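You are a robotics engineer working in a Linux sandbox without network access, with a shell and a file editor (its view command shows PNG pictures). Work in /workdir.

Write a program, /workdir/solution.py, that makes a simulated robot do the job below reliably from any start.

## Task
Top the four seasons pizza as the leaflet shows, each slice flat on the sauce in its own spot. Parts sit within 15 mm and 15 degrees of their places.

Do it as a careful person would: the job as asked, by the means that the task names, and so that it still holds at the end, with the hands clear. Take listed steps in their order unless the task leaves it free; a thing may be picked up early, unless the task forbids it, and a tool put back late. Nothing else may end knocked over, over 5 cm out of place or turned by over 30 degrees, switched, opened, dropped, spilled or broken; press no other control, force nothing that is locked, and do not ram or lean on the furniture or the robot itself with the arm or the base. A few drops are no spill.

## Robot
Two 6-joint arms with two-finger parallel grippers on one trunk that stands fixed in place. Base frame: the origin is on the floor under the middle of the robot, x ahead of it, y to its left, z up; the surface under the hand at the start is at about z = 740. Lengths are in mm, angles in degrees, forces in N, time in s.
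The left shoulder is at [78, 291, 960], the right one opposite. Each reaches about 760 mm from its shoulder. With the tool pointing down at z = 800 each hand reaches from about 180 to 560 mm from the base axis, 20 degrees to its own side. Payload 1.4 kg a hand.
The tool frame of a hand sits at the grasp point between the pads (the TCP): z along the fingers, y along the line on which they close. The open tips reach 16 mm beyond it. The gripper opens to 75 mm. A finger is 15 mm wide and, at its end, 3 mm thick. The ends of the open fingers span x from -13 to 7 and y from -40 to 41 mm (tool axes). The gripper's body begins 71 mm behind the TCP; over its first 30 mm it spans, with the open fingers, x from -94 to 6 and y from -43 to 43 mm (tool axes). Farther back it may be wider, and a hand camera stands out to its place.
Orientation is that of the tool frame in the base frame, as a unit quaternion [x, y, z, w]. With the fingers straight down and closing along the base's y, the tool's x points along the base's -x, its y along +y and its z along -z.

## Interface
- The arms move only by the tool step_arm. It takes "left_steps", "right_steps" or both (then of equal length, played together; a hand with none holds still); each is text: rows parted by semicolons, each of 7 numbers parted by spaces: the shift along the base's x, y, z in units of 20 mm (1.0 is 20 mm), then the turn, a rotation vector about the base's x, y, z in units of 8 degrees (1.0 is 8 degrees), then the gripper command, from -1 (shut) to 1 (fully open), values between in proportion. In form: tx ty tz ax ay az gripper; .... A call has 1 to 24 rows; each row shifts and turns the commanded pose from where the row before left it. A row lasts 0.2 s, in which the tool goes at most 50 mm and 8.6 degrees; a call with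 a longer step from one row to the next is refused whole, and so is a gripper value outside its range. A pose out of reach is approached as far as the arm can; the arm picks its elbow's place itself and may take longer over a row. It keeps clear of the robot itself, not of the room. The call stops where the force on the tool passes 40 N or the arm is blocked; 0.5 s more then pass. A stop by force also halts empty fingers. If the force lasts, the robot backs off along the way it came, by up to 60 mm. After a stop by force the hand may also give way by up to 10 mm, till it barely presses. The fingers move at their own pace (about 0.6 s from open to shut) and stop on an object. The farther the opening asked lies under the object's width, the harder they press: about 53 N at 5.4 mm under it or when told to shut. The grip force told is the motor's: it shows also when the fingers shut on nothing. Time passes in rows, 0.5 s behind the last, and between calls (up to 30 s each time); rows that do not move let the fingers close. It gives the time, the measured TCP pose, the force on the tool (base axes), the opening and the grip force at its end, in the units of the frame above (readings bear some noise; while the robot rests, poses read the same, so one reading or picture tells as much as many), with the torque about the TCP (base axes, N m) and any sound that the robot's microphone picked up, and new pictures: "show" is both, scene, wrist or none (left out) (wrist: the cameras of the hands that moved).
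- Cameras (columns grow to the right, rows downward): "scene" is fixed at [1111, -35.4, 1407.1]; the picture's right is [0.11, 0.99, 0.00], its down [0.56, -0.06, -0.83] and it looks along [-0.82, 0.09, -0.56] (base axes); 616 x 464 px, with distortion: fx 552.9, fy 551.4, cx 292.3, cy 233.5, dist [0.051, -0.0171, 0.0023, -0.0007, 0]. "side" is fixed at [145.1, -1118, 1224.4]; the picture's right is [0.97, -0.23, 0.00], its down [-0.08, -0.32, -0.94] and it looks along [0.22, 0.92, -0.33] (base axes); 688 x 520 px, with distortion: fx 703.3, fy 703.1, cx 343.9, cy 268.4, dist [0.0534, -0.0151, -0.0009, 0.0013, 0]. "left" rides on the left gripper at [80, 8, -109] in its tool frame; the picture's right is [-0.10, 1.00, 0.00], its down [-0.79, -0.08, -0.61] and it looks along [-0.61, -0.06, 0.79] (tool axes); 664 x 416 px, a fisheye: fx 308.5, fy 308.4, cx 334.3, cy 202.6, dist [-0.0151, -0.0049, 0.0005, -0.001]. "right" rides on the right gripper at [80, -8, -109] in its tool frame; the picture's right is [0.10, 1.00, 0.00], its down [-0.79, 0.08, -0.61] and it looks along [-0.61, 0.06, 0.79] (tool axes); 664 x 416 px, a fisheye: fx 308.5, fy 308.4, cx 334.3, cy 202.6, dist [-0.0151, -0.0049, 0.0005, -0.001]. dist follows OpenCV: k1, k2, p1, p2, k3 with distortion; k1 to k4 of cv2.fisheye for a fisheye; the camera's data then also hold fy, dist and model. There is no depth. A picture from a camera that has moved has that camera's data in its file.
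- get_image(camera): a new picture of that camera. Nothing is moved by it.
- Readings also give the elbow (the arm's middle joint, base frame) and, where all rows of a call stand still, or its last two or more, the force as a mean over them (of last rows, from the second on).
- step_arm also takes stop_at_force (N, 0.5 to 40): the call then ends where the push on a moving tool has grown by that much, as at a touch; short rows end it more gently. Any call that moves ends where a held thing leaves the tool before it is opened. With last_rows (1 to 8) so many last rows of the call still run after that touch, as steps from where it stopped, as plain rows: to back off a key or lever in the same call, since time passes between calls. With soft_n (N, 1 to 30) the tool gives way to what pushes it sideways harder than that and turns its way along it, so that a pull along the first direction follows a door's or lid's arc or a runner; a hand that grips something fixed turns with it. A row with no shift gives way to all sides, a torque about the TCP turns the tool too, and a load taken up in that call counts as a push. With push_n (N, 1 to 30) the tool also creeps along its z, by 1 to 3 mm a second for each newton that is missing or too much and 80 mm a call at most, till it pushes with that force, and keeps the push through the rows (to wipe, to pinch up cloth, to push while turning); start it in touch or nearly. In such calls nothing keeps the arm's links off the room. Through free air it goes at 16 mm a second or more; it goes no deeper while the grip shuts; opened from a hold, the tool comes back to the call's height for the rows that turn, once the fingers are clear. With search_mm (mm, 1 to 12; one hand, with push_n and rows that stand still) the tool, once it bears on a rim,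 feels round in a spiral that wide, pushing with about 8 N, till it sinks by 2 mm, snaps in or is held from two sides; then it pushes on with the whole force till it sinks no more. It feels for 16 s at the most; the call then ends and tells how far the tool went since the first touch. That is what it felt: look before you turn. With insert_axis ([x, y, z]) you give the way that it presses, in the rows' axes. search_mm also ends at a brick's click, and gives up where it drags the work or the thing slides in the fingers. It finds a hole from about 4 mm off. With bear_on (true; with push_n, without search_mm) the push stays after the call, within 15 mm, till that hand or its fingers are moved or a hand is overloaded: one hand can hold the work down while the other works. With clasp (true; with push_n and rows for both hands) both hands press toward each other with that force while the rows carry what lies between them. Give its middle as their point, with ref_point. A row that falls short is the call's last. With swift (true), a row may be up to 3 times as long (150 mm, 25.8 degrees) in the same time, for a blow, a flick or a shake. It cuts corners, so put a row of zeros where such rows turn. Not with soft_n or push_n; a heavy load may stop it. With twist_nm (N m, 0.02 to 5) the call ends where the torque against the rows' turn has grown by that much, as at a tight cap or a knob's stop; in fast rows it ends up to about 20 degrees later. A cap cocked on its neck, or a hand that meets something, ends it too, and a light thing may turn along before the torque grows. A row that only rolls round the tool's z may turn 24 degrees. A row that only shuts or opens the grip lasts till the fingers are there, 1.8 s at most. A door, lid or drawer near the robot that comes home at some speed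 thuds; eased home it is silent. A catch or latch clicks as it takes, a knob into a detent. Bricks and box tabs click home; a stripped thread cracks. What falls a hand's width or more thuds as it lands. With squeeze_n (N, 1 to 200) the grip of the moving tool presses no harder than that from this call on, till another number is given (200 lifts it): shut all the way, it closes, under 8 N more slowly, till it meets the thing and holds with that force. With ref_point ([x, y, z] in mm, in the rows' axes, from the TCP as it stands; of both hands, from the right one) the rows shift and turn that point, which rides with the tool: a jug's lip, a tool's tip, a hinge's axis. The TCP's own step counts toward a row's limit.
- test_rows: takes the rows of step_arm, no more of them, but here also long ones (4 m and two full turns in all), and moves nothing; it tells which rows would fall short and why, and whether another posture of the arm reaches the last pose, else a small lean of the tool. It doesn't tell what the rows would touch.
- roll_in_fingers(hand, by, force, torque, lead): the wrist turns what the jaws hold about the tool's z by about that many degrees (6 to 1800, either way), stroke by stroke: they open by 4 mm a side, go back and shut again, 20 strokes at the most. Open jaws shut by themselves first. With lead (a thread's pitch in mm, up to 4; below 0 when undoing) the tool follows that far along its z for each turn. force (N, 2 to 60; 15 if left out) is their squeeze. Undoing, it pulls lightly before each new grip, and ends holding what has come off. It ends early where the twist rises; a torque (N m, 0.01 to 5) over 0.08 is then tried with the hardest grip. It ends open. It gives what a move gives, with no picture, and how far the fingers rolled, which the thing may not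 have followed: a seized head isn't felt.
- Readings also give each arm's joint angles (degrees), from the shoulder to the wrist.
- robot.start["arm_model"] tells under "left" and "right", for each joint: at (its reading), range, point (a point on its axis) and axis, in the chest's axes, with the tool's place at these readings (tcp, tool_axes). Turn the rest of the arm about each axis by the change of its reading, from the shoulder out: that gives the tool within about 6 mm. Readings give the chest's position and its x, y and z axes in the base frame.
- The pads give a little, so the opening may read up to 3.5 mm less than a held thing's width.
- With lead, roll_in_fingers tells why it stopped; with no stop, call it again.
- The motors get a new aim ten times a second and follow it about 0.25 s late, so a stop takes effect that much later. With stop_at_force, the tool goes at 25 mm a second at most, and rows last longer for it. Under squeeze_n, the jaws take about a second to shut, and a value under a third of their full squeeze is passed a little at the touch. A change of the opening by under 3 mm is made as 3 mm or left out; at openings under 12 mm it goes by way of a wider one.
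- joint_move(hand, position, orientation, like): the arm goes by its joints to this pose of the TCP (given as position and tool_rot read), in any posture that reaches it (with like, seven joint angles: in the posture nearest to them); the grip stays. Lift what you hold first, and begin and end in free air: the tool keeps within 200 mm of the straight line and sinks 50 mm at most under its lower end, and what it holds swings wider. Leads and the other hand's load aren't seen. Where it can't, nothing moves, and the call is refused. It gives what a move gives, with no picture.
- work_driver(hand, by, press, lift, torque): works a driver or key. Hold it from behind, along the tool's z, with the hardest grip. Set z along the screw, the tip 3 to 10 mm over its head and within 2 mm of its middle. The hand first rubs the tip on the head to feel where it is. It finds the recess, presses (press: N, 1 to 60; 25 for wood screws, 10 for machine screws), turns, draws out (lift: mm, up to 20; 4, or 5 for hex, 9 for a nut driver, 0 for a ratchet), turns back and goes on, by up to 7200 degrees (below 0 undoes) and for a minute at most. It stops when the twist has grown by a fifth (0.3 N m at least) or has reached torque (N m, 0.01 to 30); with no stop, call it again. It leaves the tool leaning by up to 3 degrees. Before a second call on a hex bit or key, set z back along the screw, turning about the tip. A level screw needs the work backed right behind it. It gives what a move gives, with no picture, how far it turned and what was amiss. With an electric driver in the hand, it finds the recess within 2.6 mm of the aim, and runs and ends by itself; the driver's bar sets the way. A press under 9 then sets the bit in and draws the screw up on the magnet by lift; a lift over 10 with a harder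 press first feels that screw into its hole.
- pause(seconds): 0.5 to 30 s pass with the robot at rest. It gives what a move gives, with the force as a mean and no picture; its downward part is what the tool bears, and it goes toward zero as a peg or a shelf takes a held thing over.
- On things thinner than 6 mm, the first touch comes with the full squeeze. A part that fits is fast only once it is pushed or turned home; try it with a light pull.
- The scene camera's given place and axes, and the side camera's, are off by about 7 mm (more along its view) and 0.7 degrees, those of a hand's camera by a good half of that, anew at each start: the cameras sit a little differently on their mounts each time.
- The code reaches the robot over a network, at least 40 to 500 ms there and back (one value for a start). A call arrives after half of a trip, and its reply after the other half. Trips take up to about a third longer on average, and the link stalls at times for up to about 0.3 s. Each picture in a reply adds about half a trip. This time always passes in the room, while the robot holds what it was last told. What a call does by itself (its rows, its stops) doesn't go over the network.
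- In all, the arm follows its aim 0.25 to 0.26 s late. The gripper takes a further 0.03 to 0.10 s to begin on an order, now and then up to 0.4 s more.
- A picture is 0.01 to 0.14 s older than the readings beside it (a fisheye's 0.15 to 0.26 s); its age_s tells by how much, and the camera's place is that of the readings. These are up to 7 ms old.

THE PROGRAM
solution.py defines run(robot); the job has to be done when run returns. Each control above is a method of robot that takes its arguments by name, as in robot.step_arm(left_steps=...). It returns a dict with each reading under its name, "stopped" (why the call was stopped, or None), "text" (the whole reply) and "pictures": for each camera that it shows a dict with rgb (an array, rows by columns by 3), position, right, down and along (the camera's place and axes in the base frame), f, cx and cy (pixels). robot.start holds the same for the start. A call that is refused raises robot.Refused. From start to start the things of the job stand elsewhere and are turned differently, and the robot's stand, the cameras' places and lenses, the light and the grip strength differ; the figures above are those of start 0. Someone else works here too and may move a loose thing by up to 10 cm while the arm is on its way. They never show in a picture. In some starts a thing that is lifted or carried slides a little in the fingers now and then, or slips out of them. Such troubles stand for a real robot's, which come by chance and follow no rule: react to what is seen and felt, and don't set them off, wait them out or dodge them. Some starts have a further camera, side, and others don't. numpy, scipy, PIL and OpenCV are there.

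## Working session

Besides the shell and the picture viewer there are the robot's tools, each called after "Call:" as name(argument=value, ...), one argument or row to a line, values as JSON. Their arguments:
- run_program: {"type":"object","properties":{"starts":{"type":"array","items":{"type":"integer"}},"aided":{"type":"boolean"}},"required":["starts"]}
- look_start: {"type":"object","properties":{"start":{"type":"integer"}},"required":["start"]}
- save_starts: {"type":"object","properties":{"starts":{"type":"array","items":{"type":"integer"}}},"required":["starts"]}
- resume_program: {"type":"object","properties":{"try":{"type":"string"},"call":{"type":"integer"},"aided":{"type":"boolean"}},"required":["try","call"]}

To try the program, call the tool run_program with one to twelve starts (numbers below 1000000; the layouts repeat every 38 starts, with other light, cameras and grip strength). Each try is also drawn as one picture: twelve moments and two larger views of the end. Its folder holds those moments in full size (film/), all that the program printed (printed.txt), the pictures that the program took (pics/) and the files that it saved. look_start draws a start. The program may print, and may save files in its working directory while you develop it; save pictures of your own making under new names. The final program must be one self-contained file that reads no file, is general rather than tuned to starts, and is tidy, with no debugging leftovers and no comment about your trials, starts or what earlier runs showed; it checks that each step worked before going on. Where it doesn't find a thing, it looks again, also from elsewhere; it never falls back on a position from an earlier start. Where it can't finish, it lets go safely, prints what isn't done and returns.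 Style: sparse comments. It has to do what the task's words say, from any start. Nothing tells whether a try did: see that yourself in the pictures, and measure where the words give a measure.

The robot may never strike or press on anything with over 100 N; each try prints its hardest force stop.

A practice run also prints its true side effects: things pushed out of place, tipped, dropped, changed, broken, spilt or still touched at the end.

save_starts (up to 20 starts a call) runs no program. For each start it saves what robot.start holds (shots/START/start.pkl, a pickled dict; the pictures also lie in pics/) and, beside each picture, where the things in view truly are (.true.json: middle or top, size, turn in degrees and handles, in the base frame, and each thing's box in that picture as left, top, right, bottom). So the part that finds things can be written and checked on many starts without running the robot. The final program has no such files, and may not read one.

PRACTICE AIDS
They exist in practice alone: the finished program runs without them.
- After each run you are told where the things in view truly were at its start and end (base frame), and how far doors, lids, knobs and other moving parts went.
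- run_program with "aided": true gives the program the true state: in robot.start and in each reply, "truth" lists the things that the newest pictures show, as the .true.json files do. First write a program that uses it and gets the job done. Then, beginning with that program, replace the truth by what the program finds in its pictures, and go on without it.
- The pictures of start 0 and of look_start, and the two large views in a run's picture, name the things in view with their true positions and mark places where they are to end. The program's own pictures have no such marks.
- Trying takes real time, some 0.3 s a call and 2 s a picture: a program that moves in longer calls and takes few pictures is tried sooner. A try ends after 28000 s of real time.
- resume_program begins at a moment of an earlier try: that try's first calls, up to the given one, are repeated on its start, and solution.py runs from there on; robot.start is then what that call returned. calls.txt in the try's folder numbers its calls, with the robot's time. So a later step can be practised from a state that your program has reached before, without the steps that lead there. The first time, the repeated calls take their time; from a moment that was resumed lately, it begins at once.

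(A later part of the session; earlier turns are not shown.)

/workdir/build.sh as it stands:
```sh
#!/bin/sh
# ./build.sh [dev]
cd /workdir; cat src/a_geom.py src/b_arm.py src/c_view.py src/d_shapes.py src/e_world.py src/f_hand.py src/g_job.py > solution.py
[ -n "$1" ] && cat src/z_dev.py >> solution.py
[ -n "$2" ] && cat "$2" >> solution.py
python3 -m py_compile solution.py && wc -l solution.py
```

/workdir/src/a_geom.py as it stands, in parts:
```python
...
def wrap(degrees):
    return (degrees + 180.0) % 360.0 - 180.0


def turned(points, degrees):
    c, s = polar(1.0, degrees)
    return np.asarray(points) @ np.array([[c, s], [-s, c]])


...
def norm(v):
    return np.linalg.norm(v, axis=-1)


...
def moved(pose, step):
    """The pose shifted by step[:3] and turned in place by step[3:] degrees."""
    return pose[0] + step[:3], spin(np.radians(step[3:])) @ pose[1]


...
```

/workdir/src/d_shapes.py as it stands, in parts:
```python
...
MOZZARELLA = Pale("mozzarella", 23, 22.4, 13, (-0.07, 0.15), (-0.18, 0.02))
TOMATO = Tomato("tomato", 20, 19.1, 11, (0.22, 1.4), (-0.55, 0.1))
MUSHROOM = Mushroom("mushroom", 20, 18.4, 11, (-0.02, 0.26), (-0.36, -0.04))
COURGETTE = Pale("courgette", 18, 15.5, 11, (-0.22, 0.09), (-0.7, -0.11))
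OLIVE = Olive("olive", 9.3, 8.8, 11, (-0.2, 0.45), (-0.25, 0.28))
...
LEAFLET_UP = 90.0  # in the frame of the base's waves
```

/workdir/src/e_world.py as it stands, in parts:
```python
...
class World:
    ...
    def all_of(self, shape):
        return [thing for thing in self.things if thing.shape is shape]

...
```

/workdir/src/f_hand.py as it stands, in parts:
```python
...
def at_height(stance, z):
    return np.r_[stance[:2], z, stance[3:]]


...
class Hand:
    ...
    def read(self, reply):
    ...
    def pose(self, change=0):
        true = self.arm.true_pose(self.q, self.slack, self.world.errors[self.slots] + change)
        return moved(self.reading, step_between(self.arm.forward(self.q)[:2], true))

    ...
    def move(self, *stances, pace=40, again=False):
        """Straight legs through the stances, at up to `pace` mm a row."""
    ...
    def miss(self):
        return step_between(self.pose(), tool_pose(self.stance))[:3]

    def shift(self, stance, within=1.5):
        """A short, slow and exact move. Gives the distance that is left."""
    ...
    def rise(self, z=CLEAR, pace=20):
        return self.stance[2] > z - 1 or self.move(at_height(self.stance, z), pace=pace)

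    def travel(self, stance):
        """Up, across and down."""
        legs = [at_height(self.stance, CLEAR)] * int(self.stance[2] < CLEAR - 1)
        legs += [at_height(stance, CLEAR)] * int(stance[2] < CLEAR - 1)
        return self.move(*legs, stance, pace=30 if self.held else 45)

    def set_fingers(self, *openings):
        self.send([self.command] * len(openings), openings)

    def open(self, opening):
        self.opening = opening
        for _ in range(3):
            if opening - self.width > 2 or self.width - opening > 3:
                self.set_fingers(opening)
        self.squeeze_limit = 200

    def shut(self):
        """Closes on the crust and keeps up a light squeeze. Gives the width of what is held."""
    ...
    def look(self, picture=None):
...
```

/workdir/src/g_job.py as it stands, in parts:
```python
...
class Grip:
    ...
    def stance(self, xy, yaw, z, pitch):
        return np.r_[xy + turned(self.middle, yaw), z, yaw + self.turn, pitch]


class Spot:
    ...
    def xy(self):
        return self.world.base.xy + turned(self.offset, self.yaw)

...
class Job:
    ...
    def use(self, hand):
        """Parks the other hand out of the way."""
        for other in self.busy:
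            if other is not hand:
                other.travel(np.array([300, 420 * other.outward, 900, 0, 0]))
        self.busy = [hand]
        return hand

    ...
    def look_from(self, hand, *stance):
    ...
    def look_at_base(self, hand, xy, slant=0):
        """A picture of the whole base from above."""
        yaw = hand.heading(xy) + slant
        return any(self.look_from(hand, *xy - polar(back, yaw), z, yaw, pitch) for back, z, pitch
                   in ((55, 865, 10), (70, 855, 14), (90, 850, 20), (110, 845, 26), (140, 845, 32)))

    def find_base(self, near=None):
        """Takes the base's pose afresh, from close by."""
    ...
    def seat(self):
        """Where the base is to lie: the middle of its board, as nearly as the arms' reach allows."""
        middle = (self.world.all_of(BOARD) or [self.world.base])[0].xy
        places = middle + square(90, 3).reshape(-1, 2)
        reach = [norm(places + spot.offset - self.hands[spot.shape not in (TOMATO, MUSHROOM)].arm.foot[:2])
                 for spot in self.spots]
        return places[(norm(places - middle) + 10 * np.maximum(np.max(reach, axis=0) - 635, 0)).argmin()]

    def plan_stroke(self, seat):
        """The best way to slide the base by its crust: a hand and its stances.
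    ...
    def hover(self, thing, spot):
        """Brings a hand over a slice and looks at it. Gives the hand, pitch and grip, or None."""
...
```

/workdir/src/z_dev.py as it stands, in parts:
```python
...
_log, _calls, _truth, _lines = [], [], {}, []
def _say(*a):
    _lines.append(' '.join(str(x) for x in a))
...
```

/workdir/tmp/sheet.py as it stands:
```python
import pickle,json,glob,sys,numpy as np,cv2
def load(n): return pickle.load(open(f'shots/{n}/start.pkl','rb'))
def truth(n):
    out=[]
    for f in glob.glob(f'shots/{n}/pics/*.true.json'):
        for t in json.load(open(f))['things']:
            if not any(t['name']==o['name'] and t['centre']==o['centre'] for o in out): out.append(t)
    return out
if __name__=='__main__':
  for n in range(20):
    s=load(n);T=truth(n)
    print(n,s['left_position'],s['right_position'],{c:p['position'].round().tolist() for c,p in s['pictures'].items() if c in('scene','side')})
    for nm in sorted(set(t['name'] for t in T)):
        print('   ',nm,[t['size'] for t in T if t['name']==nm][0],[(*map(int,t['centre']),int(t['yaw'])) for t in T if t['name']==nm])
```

```bash
cd /workdir; cat > tmp/exp_grip.py <<'E'


def _both(robot, hands, Ws, offs, sq=200):
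    kw = {}
    for h, W in zip(hands, Ws):
        kw[h.side + '_steps'] = ';'.join('0 0 0 0 0 0 %.4f' % ((W + o) / 37.5 - 1) for o in offs)
        h.opening = W + offs[-1]
    r = robot.step_arm(**kw, squeeze_n=sq)
    for h in hands: h.read(r)
    _say('  G', len(_log) - 1, offs, 'sq%d' % sq if sq < 200 else '', ' | '.join('%.1f F%.1f' % (h.width - W, h.squeeze) for h, W in zip(hands, Ws)), 'STOP' if r['stopped'] else '')

def _slices(robot, job):
    w = job.world
    L, R = job.hands
    job.look_at_base(R, w.base.xy); job.look_at_base(L, w.base.xy)
    job.look_from(L, 400, 320, 860, 0, 8); job.look_from(R, 400, -260, 860, 0, 8); job.look_from(R, 480, -240, 850, 0, 14)
    job.use = lambda hand: hand
    job.look_from(L, 280, 360, 870, 0, 0)
    done = []
    pairs = [(TOMATO, MOZZARELLA, 'slow'), (TOMATO, COURGETTE, 'fast'), (MUSHROOM, OLIVE, 'slow'), (TOMATO, COURGETTE, 'slow'), (MUSHROOM, OLIVE, 'fast'), (MUSHROOM, COURGETTE, 'sq')]
    for a, b, mode in pairs:
        hands, Ws, sts = [], [], []
        for hand, shape in ((L, a), (R, b)):
            c = [t for t in w.all_of(shape) if all(norm(t.xy - d) > 20 for d in done)]
            if not c: continue
            thing = max(c, key=lambda t: t.xy[0]); done.append(thing.xy.copy())
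            job.nearest_hands = lambda xy: [hand]
            plan = job.hover(thing, next(s for s in job.spots if s.shape is shape))
            if not plan: continue
            _, pitch, grip = plan
            st = grip.stance(thing.xy, thing.yaw, thing.floor + 2.5, pitch)
            hand.open(grip.width + 9); hand.shift(at_height(st, thing.pose[0][2] + 4), 2); hand.shift(st)
            hands.append(hand); Ws.append(grip.width); sts.append(st)
        _say('PAIR', a.name, b.name, mode, Ws)
        if not hands: continue
        G = lambda offs, sq=200: _both(robot, hands, Ws, offs, sq)
        def gentle(d, n):
            G([16]); G([9 - d]); G([6 - d, 3 - d]); G([-d])
            for _ in range(n - 1): G([3 - d]); G([-d])
        gentle(1.5, 1)
        for h, st in zip(hands, sts):
            h.move(at_height(st, st[2] + 15), pace=15)
            _say('  LIFT', h.width, h.squeeze, [(t['name'][:3], t['centre'][2]) for t in _log[-1][2]['truth'] if norm(np.array(t['centre'][:2]) - st[:2]) < 25])
            h.shift(st)
        if mode == 'slow':
            gentle(1.5, 4); gentle(2.5, 5); gentle(3.5, 4)
        elif mode == 'fast':
            for d in (1.5, 2.5):
                for _ in range(6): G([9 - d]); G([-d])
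        else:
            for _ in range(6): G([6]); G([-3], 1)
        gentle(1.5, 1); G([9])
        for h in hands: h.rise(); h.look()

def _crust(robot, job):
    global LEAFLET_UP
    w = job.world
    job.look_at_base(job.hands[1], w.base.xy)
    def stroke(self, hand, stances, dz, mode):
        base = self.world.base
        before = base.pose[0]
        hand.opening = 38
        self.use(hand).travel(at_height(stances[0], stances[0, 2] + 22))
        hand.open(38); hand.look()
        if base not in self.world.things or norm(base.pose[0] - before) > 12: return base.xy
        stances = stances + np.r_[base.pose[0] - before, 0, 0]
        hand.shift(at_height(stances[0], stances[0, 2] + 4), 2)
        stances[:, 2] += dz
        hand.move(stances[0], pace=15, again=True)
        z0, m0 = hand.reading[0][2], hand.miss()
        if mode == 'sq': hand.shut()
        else: hand.set_fingers(mode + 6); hand.set_fingers(mode + 3, mode)
        z1, w1, f1 = hand.reading[0][2], hand.width, hand.squeeze
        T = lambda: [t for t in _log[-1][2]['truth'] if t['name'] == 'pizza base'][0]
        t0 = T(); ok = None; end = base.xy
        if hand.width > 9:
            ok = hand.move(*stances[1:], pace=20)
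            end = hand.stance[:2] + turned(base.xy - stances[0, :2], hand.stance[3] - stances[0, 3])
        t1 = T()
        _say('CRUST pitch %d dz %.1f %s missz %.1f rise %.1f w %.1f F %.1f -> %s w %.1f F %.1f missz %.1f turn %.0f of %.0f' % (stances[0, 4], dz, mode, m0[2], z1 - z0, w1, f1, ok, hand.width, hand.squeeze, hand.miss()[2], wrap(t1['yaw'] - t0['yaw']), stances[-1, 3] - stances[0, 3]), t1['centre'], t1['tilt'])
        hand.open(32); hand.rise()
        return end
    conds = [(-3, 'sq'), (-3, 15.5), (-6, 'sq'), (-6, 15.5), (-3, 14.5), (-3, 'sq'), (-3, 15.5), (-6, 14.5), (-6, 'sq'), (-3, 14.5), (-6, 15.5), (-1, 15.5), (-3, 'sq'), (-3, 15), (-6, 15), (-3, 15), (-6, 'sq')]
    for dz, mode in conds:
        if abs(wrap(w.base.yaw + LEAFLET_UP)) < 30: LEAFLET_UP += 150
        plan = job.plan_stroke(job.seat())
        job.find_base(stroke(job, *plan, dz, mode))

def _exp(robot):
    job = Job(robot)
    job.find_base()
    (_crust if job.world.base.xy[0] > 450 else _slices)(robot, job)
_run = _exp
E
./build.sh dev tmp/exp_grip.py
```

```text
1730 solution.py
```

Call:
run_program(
  starts=[0,4],
  aided=true,
)

```text
start 0: the program ran to its end; ended at 475 s after 365 calls; force stops 0; side effects: top tomato0 broken; top tomato1 broken; top tomato2 broken; top mushroom1 broken; top mushroom2 broken; top courgette0 broken; picture: runs/017_start0/film.png
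truly, at the start (base frame, mm): pizza base middle [367.0, 39.0, 761.0], turned -46.0 degrees; mozzarella slice middle [512.0, -208.0, 750.0], turned -84.0 degrees; tomato slice middle [356.0, 400.0, 749.0], turned 167.0 degrees; tomato slice middle [471.0, 380.0, 749.0], turned 60.0 degrees; tomato slice middle [225.0, 417.0, 745.0], turned -84.0 degrees; mushroom slice middle [308.0, 306.0, 749.0], turned -96.0 degrees; mushroom slice middle [387.0, 297.0, 749.0], turned -96.0 degrees; mushroom slice middle [467.0, 288.0, 749.0], turned -96.0 degrees; courgette slice middle [342.0, -307.0, 749.0], turned -84.0 degrees; courgette slice middle [422.0, -298.0, 749.0], turned -84.0 degrees; courgette slice middle [501.0, -289.0, 749.0], turned -84.0 degrees; olive ring middle [294.0, -231.0, 749.0], turned -84.0 degrees; olive ring middle [343.0, -226.0, 749.0], turned -84.0 degrees; olive ring middle [393.0, -220.0, 749.0], turned -84.0 degrees; olive ring middle [443.0, -215.0, 749.0], turned -84.0 degrees; round pizza board middle [433.0, 51.0, 746.0], turned -102.0 degrees
truly, at the end (base frame, mm): pizza base middle [367.0, 39.0, 761.0], turned -46.0 degrees; mozzarella slice middle [514.0, -205.0, 750.0], turned -84.0 degrees; tomato slice middle [358.0, 398.0, 749.0], turned 172.0 degrees; tomato slice middle [480.0, 376.0, 749.0], turned 56.0 degrees; tomato slice middle [222.0, 419.0, 746.0], turned -90.0 degrees; mushroom slice middle [313.0, 303.0, 749.0], turned -98.0 degrees; mushroom slice middle [396.0, 294.0, 749.0], turned -96.0 degrees; mushroom slice middle [476.0, 283.0, 749.0], turned -101.0 degrees; courgette slice middle [345.0, -306.0, 749.0], turned -86.0 degrees; courgette slice middle [421.0, -299.0, 749.0], turned -85.0 degrees; courgette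 slice middle [504.0, -286.0, 749.0], turned -84.0 degrees; olive ring middle [296.0, -229.0, 749.0], turned -84.0 degrees; olive ring middle [346.0, -224.0, 749.0], turned -84.0 degrees; olive ring middle [398.0, -218.0, 749.0], turned -84.0 degrees; olive ring middle [446.0, -212.0, 749.0], turned -87.0 degrees; blue topping tray middle [420.0, -255.0, 745.0], turned -84.0 degrees
FAIL 285z-16 310z-16 280z-16 272z-16 254z-16/-55 276z-16/-55 222z-16/-55 296z-16 260z-16 267z-16 265z-16 302z-16 270z-16 237z-16 yaw -46 calls 366 pics 33 real 1742

start 4: the program ran to its end; ended at 434 s after 223 calls; force stops 0; side effects: none; picture: runs/017_start4/film.png
truly, at the start (base frame, mm): pizza base middle [523.0, 180.0, 763.0], turned 24.0 degrees; mozzarella slice middle [613.0, -182.0, 750.0], turned -77.0 degrees; tomato slice middle [305.0, 342.0, 745.0], turned -29.0 degrees; tomato slice middle [452.0, 468.0, 745.0], turned -12.0 degrees; tomato slice middle [321.0, 444.0, 745.0], turned -153.0 degrees; mushroom slice middle [405.0, 298.0, 749.0], turned -91.0 degrees; mushroom slice middle [485.0, 297.0, 750.0], turned -91.0 degrees; mushroom slice middle [565.0, 296.0, 750.0], turned -91.0 degrees; courgette slice middle [456.0, -300.0, 749.0], turned -77.0 degrees; courgette slice middle [534.0, -282.0, 749.0], turned -77.0 degrees; courgette slice middle [611.0, -264.0, 749.0], turned -77.0 degrees; olive ring middle [399.0, -231.0, 749.0], turned -77.0 degrees; olive ring middle [447.0, -220.0, 749.0], turned -77.0 degrees; olive ring middle [496.0, -209.0, 749.0], turned -77.0 degrees; olive ring middle [545.0, -197.0, 749.0], turned -77.0 degrees; steel topping tray middle [486.0, 337.0, 745.0], turned -91.0 degrees
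truly, at the end (base frame, mm): pizza base middle [474.0, 67.0, 762.0], turned -131.0 degrees; mozzarella slice middle [613.0, -182.0, 750.0], turned -77.0 degrees; tomato slice middle [305.0, 342.0, 745.0], turned -29.0 degrees; tomato slice middle [452.0, 468.0, 745.0], turned -12.0 degrees; tomato slice middle [321.0, 444.0, 745.0], turned -153.0 degrees; mushroom slice middle [405.0, 298.0, 749.0], turned -91.0 degrees; mushroom slice middle [500.0, 284.0, 749.0], turned -99.0 degrees; mushroom slice middle [582.0, 269.0, 749.0], turned -102.0 degrees; courgette slice middle [456.0, -300.0, 749.0], turned -77.0 degrees; courgette slice middle [534.0, -282.0, 749.0], turned -77.0 degrees; courgette slice middle [611.0, -264.0, 749.0], turned -77.0 degrees; olive ring middle [399.0, -231.0, 749.0], turned -77.0 degrees; olive ring middle [447.0, -220.0, 749.0], turned -77.0 degrees; olive ring middle [496.0, -209.0, 749.0], turned -77.0 degrees; olive ring middle [545.0, -197.0, 749.0], turned -77.0 degrees; round pizza board middle [526.0, 62.0, 746.0], turned -105.0 degrees
FAIL 285z-16 347z-20 345z-20 388z-20 264z-16/32 300z-16/32 288z-16/29 362z-16 340z-16 394z-16 322z-16 346z-16 356z-16 356z-16 yaw -131 calls 224 pics 39 real 1302
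```

```bash
cd /workdir; grep "CRUST" runs/017_start4/trace.txt; python3 - <<'E'
import re
out=[]
for l in open('/workdir/runs/017_start0/trace.txt'):
    if l.startswith('PAIR') or 'LIFT' in l or 'Trace' in l: print(' ; '.join(out)); out=[]; print(l.strip())
    elif l.startswith('  G'):
        out.append(re.sub(r'\s+',' ',l[4:].strip()).replace(' | ','|').replace(' F','/'))
print(' ; '.join(out))
E
```

```text
CRUST pitch 36 dz -3.0 sq missz -1.4 rise 0.5 w 15.7 F 5.1 -> False w 13.1 F 5.2 missz 0.0 turn -26 of -50 [510.0, 113.0, 762.0] 0
CRUST pitch 36 dz -3.0 15.5 missz -2.9 rise 0.2 w 16.3 F 3.1 -> True w 16.3 F 4.0 missz -3.1 turn -50 of -50 [534.0, 57.0, 761.0] 0
CRUST pitch 26 dz -6.0 sq missz -5.8 rise 0.9 w 15.7 F 6.8 -> True w 15.4 F 5.4 missz -7.1 turn -29 of -38 [480.0, 46.0, 762.0] 0
CRUST pitch 14 dz -6.0 15.5 missz -6.2 rise 0.4 w 13.4 F 40.5 -> True w 16.3 F 6.5 missz -11.8 turn -38 of -45 [518.0, 49.0, 761.0] 0
CRUST pitch 14 dz -3.0 14.5 missz -4.6 rise 9.1 w 14.1 F 0.1 -> True w 14.1 F 0.1 missz -8.8 turn -9 of -40 [502.0, 44.0, 762.0] 0
CRUST pitch 14 dz -3.0 sq missz -5.8 rise 0.7 w 15.4 F 6.4 -> True w 15.7 F 6.2 missz -6.6 turn -22 of -30 [516.0, 84.0, 762.0] 0
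CRUST pitch 36 dz -3.0 15.5 missz -1.6 rise 0.2 w 16.0 F 5.2 -> False w 15.0 F 0.0 missz 0.0 turn -9 of -50 [505.0, 68.0, 762.0] 0
CRUST pitch 36 dz -6.0 14.5 missz -5.8 rise 0.5 w 16.0 F 8.5 -> True w 15.4 F 6.1 missz -6.7 turn -34 of -40 [463.0, 28.0, 762.0] 0
CRUST pitch 14 dz -6.0 sq missz -4.5 rise 1.2 w 15.4 F 7.0 -> True w 15.7 F 5.4 missz -4.9 turn -37 of -45 [510.0, 55.0, 762.0] 0
CRUST pitch 26 dz -3.0 14.5 missz -5.7 rise 0.0 w 15.7 F 6.8 -> True w 15.0 F 4.1 missz -8.4 turn -29 of -38 [464.0, 36.0, 762.0] 0
CRUST pitch 14 dz -6.0 15.5 missz -8.9 rise 0.6 w 15.7 F 2.3 -> True w 16.3 F 5.7 missz -8.8 turn -47 of -50 [513.0, 54.0, 762.0] 0
CRUST pitch 26 dz -1.0 15.5 missz 0.1 rise 0.4 w 15.0 F 8.5 -> True w 14.4 F 6.3 missz -2.8 turn -30 of -35 [466.0, 30.0, 762.0] 1
CRUST pitch 14 dz -3.0 sq missz -3.4 rise 0.4 w 16.0 F 5.2 -> True w 16.6 F 5.7 missz -3.2 turn -45 of -50 [508.0, 55.0, 762.0] 0
CRUST pitch 36 dz -3.0 15 missz -3.3 rise 1.0 w 15.7 F 5.9 -> False w 14.7 F 0.0 missz 0.0 turn -20 of -35 [485.0, 24.0, 762.0] 0
CRUST pitch 14 dz -6.0 15 missz -6.4 rise 0.4 w 15.4 F 3.2 -> True w 15.7 F 3.4 missz -7.1 turn -43 of -50 [535.0, 61.0, 761.0] 0
CRUST pitch 36 dz -3.0 15 missz -7.4 rise 0.4 w 15.0 F 0.0 -> True w 15.0 F 1.0 missz -10.5 turn -8 of -50 [522.0, 35.0, 762.0] 0
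CRUST pitch 14 dz -6.0 sq missz -6.0 rise 1.5 w 15.4 F 6.0 -> True w 15.4 F 5.1 missz -7.3 turn -33 of -42 [472.0, 65.0, 762.0] 0

PAIR tomato mozzarella slow [np.float64(40.0), np.float64(46.0)]
30 [16] 15.9/0.1|15.8/0.0 ; 31 [7.5] 7.7/0.1|8.0/0.0 ; 32 [4.5, 1.5] 1.4/0.1|1.7/0.0 ; 33 [-1.5] -1.1/0.0|-3.1/4.3
LIFT 38.9 0.1 [('tom', 749.0)]

LIFT 42.9 4.5 [('moz', 766.0)]
40 [16] 15.9/0.1|16.2/0.1 ; 41 [7.5] 7.7/0.1|7.3/0.1 ; 42 [4.5, 1.5] 1.8/0.1|1.7/0.1 ; 43 [-1.5] -1.1/0.0|-2.7/4.3 ; 44 [1.5] 1.8/0.0|1.4/0.0 ; 45 [-1.5] -1.1/0.1|-1.6/1.4 ; 46 [1.5] 1.8/0.1|1.4/0.1 ; 47 [-1.5] -1.1/0.0|-2.0/0.1 ; 48 [1.5] 1.8/0.0|1.0/0.1 ; 49 [-1.5] -1.1/0.0|-2.0/0.1 ; 50 [16] 15.9/0.2|16.2/0.0 ; 51 [6.5] 7.0/0.0|6.2/0.0 ; 52 [3.5, 0.5] 0.3/0.0|0.2/0.1 ; 53 [-2.5] -2.6/0.0|-2.7/0.1 ; 54 [0.5] 0.3/0.0|0.2/0.0 ; 55 [-2.5] -2.6/0.1|-2.7/0.1 ; 56 [0.5] 0.3/0.0|0.2/0.1 ; 57 [-2.5] -2.6/0.1|-2.7/0.0 ; 58 [0.5] 0.3/0.0|0.2/0.1 ; 59 [-2.5] -2.6/0.1|-2.7/0.0 ; 60 [0.5] 0.3/0.1|0.2/0.0 ; 61 [-2.5] -2.6/0.0|-2.7/0.0 ; 62 [16] 15.5/0.1|16.2/0.0 ; 63 [5.5] 5.5/0.0|5.1/0.2 ; 64 [2.5, -0.5] -0.4/0.1|-0.1/0.0 ; 65 [-3.5] -3.4/0.1|-3.1/0.2 ; 66 [-0.5] -0.4/0.0|-0.1/0.0 ; 67 [-3.5] -3.4/0.0|-3.1/0.0 ; 68 [-0.5] -0.4/0.0|-0.1/0.1 ; 69 [-3.5] -3.4/0.1|-3.1/0.0 ; 70 [-0.5] -0.4/0.0|-0.1/0.0 ; 71 [-3.5] -3.4/0.1|-3.1/0.1 ; 72 [16] 16.6/0.1|15.8/0.1 ; 73 [7.5] 7.4/0.2|7.6/0.1 ; 74 [4.5, 1.5] 1.1/0.1|1.4/0.0 ; 75 [-1.5] -1.9/0.3|-1.6/0.0 ; 76 [9] 9.2/0.0|9.5/0.1
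PAIR tomato courgette fast [np.float64(40.0), np.float64(36.0)]
89 [16] 16.2/0.1|16.2/0.0 ; 90 [7.5] 7.0/0.0|7.3/0.7 ; 91 [4.5, 1.5] 1.1/0.2|1.7/0.5 ; 92 [-1.5] -1.5/0.9|-1.2/0.0
LIFT 38.5 0.0 [('tom', 765.0)]

LIFT 34.8 0.1 [('cou', 749.0)]
98 [7.5] 7.4/0.0|7.7/0.0 ; 99 [-1.5] -1.5/0.8|-1.2/0.4 ; 100 [7.5] 7.7/0.1|7.7/0.0 ; 101 [-1.5] -1.5/0.1|-1.2/0.1 ; 102 [7.5] 7.4/0.0|7.7/0.0 ; 103 [-1.5] -1.5/0.0|-1.2/0.0 ; 104 [7.5] 7.4/0.1|7.7/0.1 ; 105 [-1.5] -1.5/0.1|-1.2/0.3 ; 106 [7.5] 7.4/0.0|7.7/0.1 ; 107 [-1.5] -1.5/0.0|-1.2/0.5 ; 108 [7.5] 7.4/0.1|7.7/0.0 ; 109 [-1.5] -1.5/0.1|-1.2/0.4 ; 110 [6.5] 6.2/0.0|6.5/0.1 ; 111 [-2.5] -2.6/0.0|-2.3/0.3 ; 112 [6.5] 6.2/0.0|6.9/0.1 ; 113 [-2.5] -2.6/0.1|-2.3/0.0 ; 114 [6.5] 6.2/0.0|6.9/0.1 ; 115 [-2.5] -2.6/0.0|-2.3/0.0 ; 116 [6.5] 6.2/0.0|6.9/0.1 ; 117 [-2.5] -3.0/0.1|-2.3/0.0 ; 118 [6.5] 5.9/0.1|6.9/0.1 ; 119 [-2.5] -1.9/0.2|-2.3/0.5 ; 120 [6.5] 5.9/0.1|6.9/0.0 ; 121 [-2.5] -1.9/0.1|-2.3/0.1 ; 122 [16] 15.9/0.1|15.8/0.1 ; 123 [7.5] 7.7/0.0|7.7/0.5 ; 124 [4.5, 1.5] 1.1/0.0|1.7/0.0 ; 125 [-1.5] -1.9/0.1|-1.2/0.2 ; 126 [9] 9.2/0.0|8.8/0.0
PAIR mushroom olive slow [np.float64(34.136697223509216), np.float64(18.6)]
141 [16] 15.9/0.0|16.2/0.0 ; 142 [7.5] 8.1/0.0|7.3/0.2 ; 143 [4.5, 1.5] 1.0/0.1|1.4/0.3 ; 144 [-1.5] -1.9/3.8|-1.6/6.1 STOP
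LIFT 32.2 4.5 [('mus', 768.0)]

LIFT 17.0 6.0 [('oli', 766.0)]
152 [16] 16.2/0.1|16.2/0.0 ; 153 [7.5] 7.0/0.1|7.3/0.1 ; 154 [4.5, 1.5] 1.8/0.1|1.4/0.1 ; 155 [-1.5] -1.9/4.8|-2.0/6.7 STOP ; 156 [1.5] 1.0/0.1|1.8/0.0 ; 157 [-1.5] -1.5/3.4|-2.3/6.7 STOP ; 158 [1.5] 1.4/0.1|1.8/0.0 ; 159 [-1.5] -1.9/4.2|-2.3/6.6 STOP ; 160 [1.5] 1.0/0.0|1.4/0.0 ; 161 [-1.5] -1.2/3.4|-1.2/0.1 STOP ; 162 [16] 15.9/0.1|15.8/0.0 ; 163 [6.5] 6.6/0.1|6.6/0.0 ; 164 [3.5, 0.5] 0.7/0.5|0.6/0.0 ; 165 [-2.5] -4.1/6.4|-2.3/0.1 ; 166 [0.5] 1.0/0.1|0.6/0.0 ; 167 [-2.5] -3.8/4.2|-2.3/0.1 STOP ; 168 [0.5] 0.3/0.2|0.6/0.1 ; 169 [-2.5] -2.3/1.3|-2.3/0.0 STOP ; 170 [0.5] 0.7/0.0|0.6/0.0 ; 171 [-2.5] -3.8/4.2|-2.3/0.0 ; 172 [0.5] 0.3/0.0|0.6/0.0 ; 173 [-2.5] -2.7/1.3|-2.3/0.1 STOP ; 174 [16] 15.5/0.1|15.8/0.0 ; 175 [5.5] 5.5/0.2|5.8/0.0 ; 176 [2.5, -0.5] -0.1/0.2|-0.8/0.1 ; 177 [-3.5] -4.1/5.6|-4.2/0.0 STOP ; 178 [-0.5] -0.1/0.2|-0.8/0.2 ; 179 [-3.5] -3.4/3.3|-4.2/0.0 ; 180 [-0.5] -0.4/0.0|-0.8/0.0 ; 181 [-3.5] -4.1/5.7|-4.2/0.0 STOP ; 182 [-0.5] -0.1/0.1|-0.8/0.1 ; 183 [-3.5] -4.1/0.2|-4.2/0.1 STOP ; 184 [16] 15.9/0.1|16.2/0.1 ; 185 [7.5] 8.1/0.2|8.0/0.0 ; 186 [4.5, 1.5] 1.0/0.0|1.0/0.0 ; 187 [-1.5] -1.9/0.1|-2.0/0.0 ; 188 [9] 9.2/0.0|9.2/0.0
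PAIR tomato courgette slow [np.float64(40.0), np.float64(36.0)]
211 [16] 16.2/0.1|15.4/0.0 ; 212 [7.5] 7.4/0.1|7.7/0.1 ; 213 [4.5, 1.5] 1.1/0.0|1.7/0.1 ; 214 [-1.5] -1.5/0.9|-2.7/5.6
LIFT 38.5 0.6 [('tom', 764.0)]

LIFT 33.3 5.9 [('cou', 766.0)]
225 [16] 16.2/0.0|16.2/0.0 ; 226 [7.5] 7.4/0.0|6.9/0.1 ; 227 [4.5, 1.5] 1.4/0.1|1.0/0.0 ; 228 [-1.5] -1.5/1.3|-1.6/2.7 STOP ; 229 [1.5] 1.4/0.1|1.4/0.1 ; 230 [-1.5] -1.1/0.0|-2.0/0.0 ; 231 [1.5] 1.8/0.0|1.0/0.1 ; 232 [-1.5] -1.1/0.0|-2.0/0.0 ; 233 [1.5] 1.8/0.0|1.0/0.1 ; 234 [-1.5] -1.1/0.1|-2.0/0.0 ; 235 [16] 15.9/0.0|16.2/0.2 ; 236 [6.5] 6.6/0.0|6.9/0.0 ; 237 [3.5, 0.5] 1.1/0.1|0.3/0.0 ; 238 [-2.5] -2.3/0.1|-2.7/0.5 ; 239 [0.5] 1.1/0.0|0.3/0.0 ; 240 [-2.5] -2.3/0.1|-2.7/0.3 ; 241 [0.5] 1.1/0.1|0.3/0.1 ; 242 [-2.5] -2.3/0.1|-2.7/0.7 ; 243 [0.5] 1.1/0.0|0.3/0.1 ; 244 [-2.5] -2.3/0.0|-2.3/0.0 ; 245 [0.5] 1.1/0.0|0.6/0.2 ; 246 [-2.5] -2.3/0.0|-2.3/0.3 ; 247 [16] 15.9/0.1|15.4/0.1 ; 248 [5.5] 5.9/0.1|5.4/0.1 ; 249 [2.5, -0.5] 0.0/0.1|-0.5/0.1 ; 250 [-3.5] -3.0/0.0|-4.6/6.5 ; 251 [-0.5] 0.0/0.2|-0.9/0.0 ; 252 [-3.5] -3.0/0.1|-3.4/1.8 ; 253 [-0.5] 0.0/0.1|-0.5/0.1 ; 254 [-3.5] -3.0/0.1|-4.6/6.3 ; 255 [-0.5] 0.0/0.1|-0.5/0.0 ; 256 [-3.5] -3.0/0.1|-3.4/1.7 ; 257 [16] 15.9/0.0|15.8/0.0 ; 258 [7.5] 8.1/0.1|7.7/0.0 ; 259 [4.5, 1.5] 2.2/0.1|1.7/0.0 ; 260 [-1.5] -1.1/0.1|-1.2/0.1 ; 261 [9] 8.8/0.1|8.8/0.1
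PAIR mushroom olive fast [np.float64(34.136697223509216), np.float64(18.599999999999998)]
276 [16] 15.9/0.1|16.2/0.0 ; 277 [7.5] 8.1/0.2|6.9/0.0 ; 278 [4.5, 1.5] 2.2/0.1|1.0/0.1 ; 279 [-1.5] -1.9/4.6|-1.6/1.0 STOP
LIFT 32.2 4.9 [('mus', 771.0)]

LIFT 17.0 1.6 [('oli', 766.0)]
286 [7.5] 7.0/0.0|7.3/0.0 ; 287 [-1.5] -1.5/3.1|-1.6/0.0 STOP ; 288 [7.5] 7.7/0.0|7.3/0.1 ; 289 [-1.5] -2.3/5.0|-1.6/0.3 STOP ; 290 [7.5] 8.1/0.1|7.3/0.1 ; 291 [-1.5] -1.9/4.2|-1.6/0.1 STOP ; 292 [7.5] 8.1/0.0|7.3/0.0 ; 293 [-1.5] -1.9/4.5|-1.6/0.0 STOP ; 294 [7.5] 7.3/0.0|7.3/0.0 ; 295 [-1.5] -1.2/2.7|-1.6/0.1 ; 296 [7.5] 7.7/0.1|7.3/0.1 ; 297 [-1.5] -2.3/4.9|-1.6/0.1 STOP ; 298 [6.5] 7.0/0.1|6.6/0.0 ; 299 [-2.5] -2.7/0.2|-2.3/1.6 STOP ; 300 [6.5] 6.2/0.1|6.6/0.1 ; 301 [-2.5] -2.7/0.1|-2.3/0.0 ; 302 [6.5] 6.2/0.1|6.6/0.1 ; 303 [-2.5] -2.7/0.0|-2.3/0.0 ; 304 [6.5] 6.2/0.1|6.6/0.0 ; 305 [-2.5] -2.7/0.1|-2.3/0.1 ; 306 [6.5] 6.2/0.1|6.6/0.1 ; 307 [-2.5] -2.7/0.1|-2.3/0.1 ; 308 [6.5] 6.2/0.1|6.6/0.1 ; 309 [-2.5] -2.7/0.1|-2.3/0.0 ; 310 [16] 16.2/0.0|15.4/0.0 ; 311 [7.5] 7.3/0.1|7.7/0.1 ; 312 [4.5, 1.5] 1.4/0.1|1.4/0.0 ; 313 [-1.5] -1.5/0.1|-2.0/0.1 ; 314 [9] 9.6/0.0|9.2/0.0
PAIR mushroom courgette sq [np.float64(34.136697223509216), np.float64(36.0)]
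333 [16] 16.2/0.0|15.8/0.1 ; 334 [7.5] 7.3/0.1|7.7/0.0 ; 335 [4.5, 1.5] 1.4/0.1|1.0/0.1 ; 336 [-1.5] -1.9/4.0|-1.6/1.4 STOP
LIFT 32.2 5.1 [('mus', 766.0)]

LIFT 34.4 1.1 [('cou', 766.0)]
344 [6] 5.9/0.1|6.2/0.1 ; 345 [-3] sq1 -0.4/1.3|-3.1/4.1 STOP ; 346 [6] 6.2/0.1|6.2/0.0 ; 347 [-3] sq1 -2.3/6.1|-2.3/2.5 ; 348 [6] 6.6/0.0|5.4/0.1 ; 349 [-3] sq1 -0.4/1.2|-4.2/2.7 STOP ; 350 [6] 5.5/0.1|5.4/0.1 ; 351 [-3] sq1 -1.2/2.1|-4.6/0.2 ; 352 [6] 5.9/0.0|5.4/0.1 ; 353 [-3] sq1 -1.5/11.9|-4.2/0.4 ; 354 [6] 6.2/0.0|5.8/0.0 ; 355 [-3] sq1 -0.4/0.6|-3.4/0.0 ; 356 [16] 16.2/0.1|15.8/0.0 ; 357 [7.5] 7.3/0.1|7.7/0.0 ; 358 [4.5, 1.5] 1.4/0.1|1.7/0.1 ; 359 [-1.5] -2.7/3.8|-1.2/0.1 STOP ; 360 [9] 9.6/0.0|8.8/0.0
```

```bash
cd /workdir
grep -n " look " runs/017_start0/trace.txt | cut -c1-150 | tail -24; python3 - <<'E'
import pickle,numpy as np
L=pickle.load(open('/workdir/runs/017_start0/log.pkl','rb'))
for a,b,xy in ((30,77,(471,380)),(30,77,(512,-208)),(141,189,(443,-215)),(141,189,(467,288)),(211,262,(225,417))):
    o=[];last=None
    for i in range(a,b):
        t=min(L[i][2]['truth'],key=lambda t:np.hypot(*(np.array(t['centre'][:2])-xy))+1000*('tray' in t['name']))
        c=tuple(int(x) for x in t['centre'])
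        if c!=last:o.append('%d:%s'%(i,c))
        last=c
    print(t['name'],t['size'],' '.join(o).replace(', ',','))
E
```

```text
25:22 48s look () -> None L tom(10,-6,0) mus(10,-6,-0,-1) tom(10,-5,-0) +1
34:27 54s look () -> None R boa moz(7,-5,0) cou(6,-6,-1) +1
93:78 115s look () -> None L mus(9,-6,0,-1) tom(9,-6,0) +1
95:80 118s look () -> None R boa bas(7,-6,0,-1) cou(4,-7,-0) +1
98:82 122s look () -> None L mus(8,-7,0,-1) tom(8,-6,1) tom(8,-6,1) tom(17,-2,-6) +1
106:86 127s look () -> None R boa cou(5,-8,0) oli(4,-6,0) moz(7,-5,-2) +1
156:128 175s look () -> None L mus-miss tom(7,-6,2) +1
158:130 178s look () -> None R mus-miss boa oli(3,-7,1) moz(7,-5,-3) +1
161:132 184s look () -> None L mus(7,-5,1,-0) mus(6,-4,0,1) bas(6,-6,0,-1) +1
169:136 190s look () -> None R boa bas(6,-6,0,-1) cou(2,-8,0) oli(3,-7,-0) oli(2,-7,1) cou(6,-9,-2) +1
242:190 252s look () -> None L mus(6,-5,0,1) boa bas(6,-6,0,-0) +1
244:192 255s look () -> None R boa bas(6,-6,0,-0) cou(3,-8,1) oli(3,-7,0) oli-miss cou(8,-10,-2) +1
247:194 262s look () -> None L oli-miss tom(6,-6,1) mus(6,-6,0,-1) tom(13,-3,-4) +1
261:204 275s look () -> None R cou(3,-8,1) moz(12,-7,-3) cou(1,-7,0) +1
329:263 345s look () -> None L mus(7,-7,1,-1) tom(14,-3,-4) +1
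331:265 348s look () -> None R cou(0,-12,0) moz(9,-11,-4) cou(5,-14,-3) cou(-2,-11,1) +1
334:267 354s look () -> None L mus(6,-6,1,0) mus(7,-6,1,-0) tom(15,-7,-5) +1
344:273 364s look () -> None R oli(1,-9,-0) oli(-0,-8,1) moz(7,-4,-4) oli(2,0,-8) oli(-1,-7,0) +1
402:316 414s look () -> None L boa bas(4,-6,1,-0) mus(5,-6,1,-0) tom(13,-6,-5) +1
404:318 417s look () -> None R boa oli-miss oli(-1,-7,1) moz(6,-3,-4) oli(2,2,-9) oli(-1,-6,0) +1
407:320 420s look () -> None L oli-miss mus(5,-5,1,-0) tom(12,-5,-3) tom(8,-4,-3) +1
421:330 432s look () -> None R cou(-1,-9,0) oli(-2,-9,1) oli(-1,-7,0) cou(-3,-8,1) oli(-1,-7,0) +1
465:362 470s look () -> None L mus(4,-5,0,0) tom(11,-5,-3) tom(7,-4,-2) +1
467:364 473s look () -> None R bas(3,-6,1,-0) cou(-2,-9,0) oli(-3,-9,1) oli(-2,-6,0) oli(-2,-6,0) +1
tomato slice [40.0, 40.0, 11.0] 30:(471,380,749) 33:(472,380,749)
mozzarella slice [46.0, 46.0, 13.0] 30:(512,-208,750) 33:(513,-209,751) 37:(513,-208,766) 38:(511,-209,751) 39:(512,-209,751) 40:(512,-209,750) 43:(512,-208,751) 44:(512,-208,750) 45:(512,-208,751) 46:(512,-208,750)
olive ring [20.0, 17.0, 11.0] 141:(443,-215,749) 148:(444,-215,766) 149:(442,-215,751) 150:(444,-215,750) 152:(444,-215,749) 155:(444,-214,750) 156:(444,-214,749) 157:(444,-214,750) 158:(444,-214,749)
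mushroom slice [40.0, 33.0, 11.0] 141:(474,284,749) 144:(475,284,750) 145:(477,283,768) 146:(474,284,751) 147:(476,283,750) 148:(475,283,750) 152:(475,283,749) 154:(476,283,749) 155:(475,284,750) 156:(475,284,749) 157:(475,283,749) 159:(475,283,750) 160:(475,283,749) 161:(475,283,750) 162:(475,283,749) 165:(475,283,750) 166:(475,283,749) 167:(475,283,750) 168:(475,283,749) 169:(475,283,750) 170:(475,283,749) 171:(475,283,750) 172:(475,283,749) 173:(475,283,750) 174:(475,283,749) 177:(475,283,750) 178:(475,283,749) 179:(475,283,750) 180:(475,283,749) 181:(475,283,750) 182:(475,283,749) 183:(476,283,749)
tomato slice [40.0, 40.0, 11.0] 211:(225,417,745) 213:(223,417,746) 215:(227,419,764) 216:(224,418,747) 217:(224,418,746) 218:(224,417,746) 219:(222,417,746) 230:(222,419,746)
```

```bash
cd /workdir; python3 - <<'E'
import sys; sys.path.insert(0,'tmp')
from sheet import *
for n in (5,14,2,3):
    T=truth(n); print(n,[(t['name'][:3],[int(x) for x in t['centre'][:2]]) for t in (T.values() if isinstance(T,dict) else T)])
E
cat > tmp/exp_grip2.py <<'E'


def _both(robot, hands, rows, sq=200, dz=0):
    kw = {}
    for h, g in zip(hands, rows):
        kw[h.side + '_steps'] = ';'.join('0 0 %.3f 0 0 0 %.4f' % (dz / 20, o / 37.5 - 1) for o in g)
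        h.opening = g[-1]
        h.command = moved(h.command, np.r_[0, 0, dz * len(g), 0, 0, 0])
    r = robot.step_arm(**kw, squeeze_n=sq)
    for h in hands:
        h.read(r)
        h.notes.append('%s%.1f>%.1f/%.1f%s' % ('^' if dz > 0 else 'v' if dz < 0 else '', h.opening - h.W if h.opening else -99, h.width - h.W, h.squeeze, '!' if r['stopped'] and h.side in r['stopped'] else ''))

def _slices(robot, job, mode):
    w = job.world
    L, R = job.hands
    job.look_at_base(R, w.base.xy)
    job.use = lambda hand: hand
    job.look_from(R, 400, -260, 860, 0, 8); job.look_from(L, 400, 320, 860, 0, 8); job.look_from(R, 480, -240, 850, 0, 14); job.look_from(L, 280, 360, 870, 0, 0)
    done = []
    pairs = [(TOMATO, MOZZARELLA), (TOMATO, COURGETTE), (MUSHROOM, OLIVE), (TOMATO, COURGETTE), (MUSHROOM, OLIVE), (MUSHROOM, COURGETTE)]
    for a, b in pairs:
        hands = []
        for hand, shape in ((L, a), (R, b)):
            c = [t for t in w.all_of(shape) if all(norm(t.xy - d) > 20 for d in done)]
            if not c: continue
            thing = max(c, key=lambda t: t.xy[0]); done.append(thing.xy.copy())
            job.nearest_hands = lambda xy: [hand]
            plan = job.hover(thing, next(s for s in job.spots if s.shape is shape))
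            if not plan: continue
            _, pitch, grip = plan
            st = grip.stance(thing.xy, thing.yaw, thing.floor + 2.5, pitch)
            hand.open(grip.width + 9); hand.shift(at_height(st, thing.pose[0][2] + 4), 2); hand.shift(st)
            hands.append(hand); hand.W = grip.width; hand.notes = [shape.name, 'W%.1f yaw%d' % (grip.width, st[3]), str(len(_log))]; hand.A = grip.width + 1.8 + (shape is OLIVE) * 1.2
        if not hands: continue
        G = lambda f, **k: _both(robot, hands, [f(h) for h in hands], **k)
        if mode == 'round':
            G(lambda h: [h.A])
            for n in range(14):
                G(lambda h: [h.width - 1.85])
                if n in (2, 8):
                    G(lambda h: [h.width + .3], dz=10); G(lambda h: [h.opening], dz=-10)
                for h in hands: h.low = h.squeeze < 0.6; h.A -= h.low * 0.8
                if any(h.low for h in hands) and n < 10: G(lambda h: [h.A + 7])
                G(lambda h: [h.A])
                for h in hands: h.notes.append('\n    ' if n % 3 == 2 else '|')
        else:
            for n in range(8):
                G(lambda h: [0, 0], sq=1)
                if n % 2: G(lambda h: [h.width + .3], dz=10); G(lambda h: [h.opening], dz=-10)
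                else: G(lambda h: [0], sq=1, dz=10); G(lambda h: [0], sq=1, dz=-10)
                G(lambda h: [h.W + 6])
                for h in hands: h.notes.append('\n    ' if n % 2 else '|')
        G(lambda h: [h.W + 8])
        for h in hands: _say('RES', ' '.join(h.notes)); h.rise(); h.look()

def _exp(robot):
    job = Job(robot)
    job.find_base()
    _slices(robot, job, 'round' if norm(job.world.base.xy - [372, 37]) < 25 else 'sq')
_run = _exp
E
./build.sh dev tmp/exp_grip2.py
```

```text
5 [('piz', [433, -93]), ('moz', [486, -305]), ('tom', [385, 255]), ('tom', [216, 369]), ('tom', [486, 295]), ('mus', [314, 189]), ('mus', [394, 191]), ('mus', [474, 193]), ('cou', [308, -391]), ('cou', [388, -388]), ('cou', [468, -386]), ('oli', [266, -312]), ('oli', [316, -311]), ('oli', [366, -309]), ('oli', [416, -307]), ('rou', [401, -48])]
14 [('piz', [467, 107]), ('moz', [540, -138]), ('tom', [293, 504]), ('tom', [262, 392]), ('tom', [423, 519]), ('mus', [350, 351]), ('mus', [430, 351]), ('mus', [510, 351]), ('cou', [373, -241]), ('cou', [452, -230]), ('cou', [531, -220]), ('oli', [322, -167]), ('oli', [372, -161]), ('oli', [421, -154]), ('oli', [471, -147]), ('rou', [437, 122])]
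2 [('piz', [505, 125]), ('moz', [563, -132]), ('tom', [601, 512]), ('tom', [533, 436]), ('tom', [605, 383]), ('mus', [350, 351]), ('mus', [430, 351]), ('mus', [510, 351]), ('cou', [375, -193]), ('cou', [455, -201]), ('cou', [535, -210]), ('oli', [344, -110]), ('oli', [394, -115]), ('oli', [443, -120]), ('oli', [493, -125]), ('bre', [380, -535])]
3 [('piz', [366, -53]), ('moz', [507, -185]), ('tom', [350, 381]), ('tom', [480, 471]), ('tom', [604, 392]), ('mus', [350, 301]), ('mus', [430, 301]), ('mus', [510, 301]), ('cou', [335, -281]), ('cou', [415, -274]), ('cou', [494, -266]), ('oli', [288, -205]), ('oli', [337, -201]), ('oli', [387, -196]), ('oli', [437, -191]), ('blu', [411, -234])]
1698 solution.py
```

Call:
run_program(
  starts=[0,5],
  aided=true,
)

```text
start 0: the program ran to its end; ended at 408 s after 331 calls; force stops 0; side effects: top mushroom2 broken; picture: runs/018_start0/film.png
truly, at the start (base frame, mm): pizza base middle [367.0, 39.0, 761.0], turned -46.0 degrees; mozzarella slice middle [512.0, -208.0, 750.0], turned -84.0 degrees; tomato slice middle [356.0, 400.0, 749.0], turned 167.0 degrees; tomato slice middle [471.0, 380.0, 749.0], turned 60.0 degrees; tomato slice middle [225.0, 417.0, 745.0], turned -84.0 degrees; mushroom slice middle [308.0, 306.0, 749.0], turned -96.0 degrees; mushroom slice middle [387.0, 297.0, 749.0], turned -96.0 degrees; mushroom slice middle [467.0, 288.0, 749.0], turned -96.0 degrees; courgette slice middle [342.0, -307.0, 749.0], turned -84.0 degrees; courgette slice middle [422.0, -298.0, 749.0], turned -84.0 degrees; courgette slice middle [501.0, -289.0, 749.0], turned -84.0 degrees; olive ring middle [294.0, -231.0, 749.0], turned -84.0 degrees; olive ring middle [343.0, -226.0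, 749.0], turned -84.0 degrees; olive ring middle [393.0, -220.0, 749.0], turned -84.0 degrees; olive ring middle [443.0, -215.0, 749.0], turned -84.0 degrees; round pizza board middle [433.0, 51.0, 746.0], turned -102.0 degrees
truly, at the end (base frame, mm): pizza base middle [367.0, 39.0, 761.0], turned -46.0 degrees; mozzarella slice middle [516.0, -207.0, 750.0], turned -84.0 degrees; tomato slice middle [357.0, 398.0, 749.0], turned 166.0 degrees; tomato slice middle [470.0, 381.0, 749.0], turned 58.0 degrees; tomato slice middle [225.0, 417.0, 746.0], turned -82.0 degrees; mushroom slice middle [311.0, 304.0, 749.0], turned -95.0 degrees; mushroom slice middle [392.0, 294.0, 749.0], turned -96.0 degrees; mushroom slice middle [470.0, 287.0, 749.0], turned -96.0 degrees; courgette slice middle [342.0, -307.0, 749.0], turned -84.0 degrees; courgette slice middle [422.0, -298.0, 749.0], turned -82.0 degrees; courgette slice middle [503.0, -290.0, 749.0], turned -84.0 degrees; olive ring middle [294.0, -231.0, 749.0], turned -84.0 degrees; olive ring middle [343.0, -226.0, 749.0], turned -84.0 degrees; olive ring middle [402.0, -219.0, 749.0], turned -97.0 degrees; olive ring middle [451.0, -212.0, 749.0], turned -100.0 degrees; blue topping tray middle [417.0, -258.0, 745.0], turned -84.0 degrees
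FAIL 288z-16 312z-16 280z-16 274z-16 256z-16/-50 279z-16/-50 225z-16/-50 295z-16 259z-16 268z-16 267z-16 304z-16 272z-16 239z-16 yaw -46 calls 332 pics 30 real 1233

start 5: the program ran to its end; ended at 442 s after 294 calls; force stops 0; side effects: top tomato1 broken; top mushroom0 broken; top mushroom1 broken; top mushroom2 broken; picture: runs/018_start5/film.png
truly, at the start (base frame, mm): pizza base middle [433.0, -93.0, 761.0], turned -93.0 degrees; mozzarella slice middle [486.0, -305.0, 750.0], turned -88.0 degrees; tomato slice middle [385.0, 255.0, 749.0], turned 122.0 degrees; tomato slice middle [216.0, 369.0, 745.0], turned -131.0 degrees; tomato slice middle [486.0, 295.0, 749.0], turned -106.0 degrees; mushroom slice middle [314.0, 189.0, 749.0], turned -88.0 degrees; mushroom slice middle [394.0, 191.0, 749.0], turned -88.0 degrees; mushroom slice middle [474.0, 193.0, 749.0], turned -88.0 degrees; courgette slice middle [308.0, -391.0, 749.0], turned -88.0 degrees; courgette slice middle [388.0, -388.0, 749.0], turned -88.0 degrees; courgette slice middle [468.0, -386.0, 749.0], turned -88.0 degrees; olive ring middle [266.0, -312.0, 749.0], turned -88.0 degrees; olive ring middle [316.0, -311.0, 749.0], turned -88.0 degrees; olive ring middle [366.0, -309.0, 749.0], turned -88.0 degrees; olive ring middle [416.0, -307.0, 749.0], turned -88.0 degrees; round pizza board middle [401.0, -48.0, 746.0], turned -97.0 degrees
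truly, at the end (base frame, mm): pizza base middle [433.0, -93.0, 761.0], turned -93.0 degrees; mozzarella slice middle [483.0, -306.0, 750.0], turned -88.0 degrees; tomato slice middle [382.0, 255.0, 749.0], turned 122.0 degrees; tomato slice middle [216.0, 374.0, 746.0], turned -134.0 degrees; tomato slice middle [485.0, 294.0, 749.0], turned -108.0 degrees; mushroom slice middle [315.0, 188.0, 749.0], turned -96.0 degrees; mushroom slice middle [395.0, 192.0, 749.0], turned -96.0 degrees; mushroom slice middle [479.0, 188.0, 749.0], turned -79.0 degrees; courgette slice middle [308.0, -392.0, 749.0], turned -88.0 degrees; courgette slice middle [396.0, -394.0, 749.0], turned -87.0 degrees; courgette slice middle [477.0, -387.0, 749.0], turned -89.0 degrees; olive ring middle [266.0, -314.0, 749.0], turned -88.0 degrees; olive ring middle [316.0, -312.0, 749.0], turned -88.0 degrees; olive ring middle [366.0, -310.0, 749.0], turned -88.0 degrees; olive ring middle [403.0, -308.0, 749.0], turned -88.0 degrees; blue topping tray middle [387.0, -350.0, 745.0], turned -88.0 degrees
FAIL 219z-16 328z-16 290z-16 340z-16 317z-16/14 358z-16/14 322z-16/14 269z-16 228z-16 271z-16 252z-16 294z-16 279z-16 253z-16 yaw -93 calls 295 pics 31 real 1666
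```

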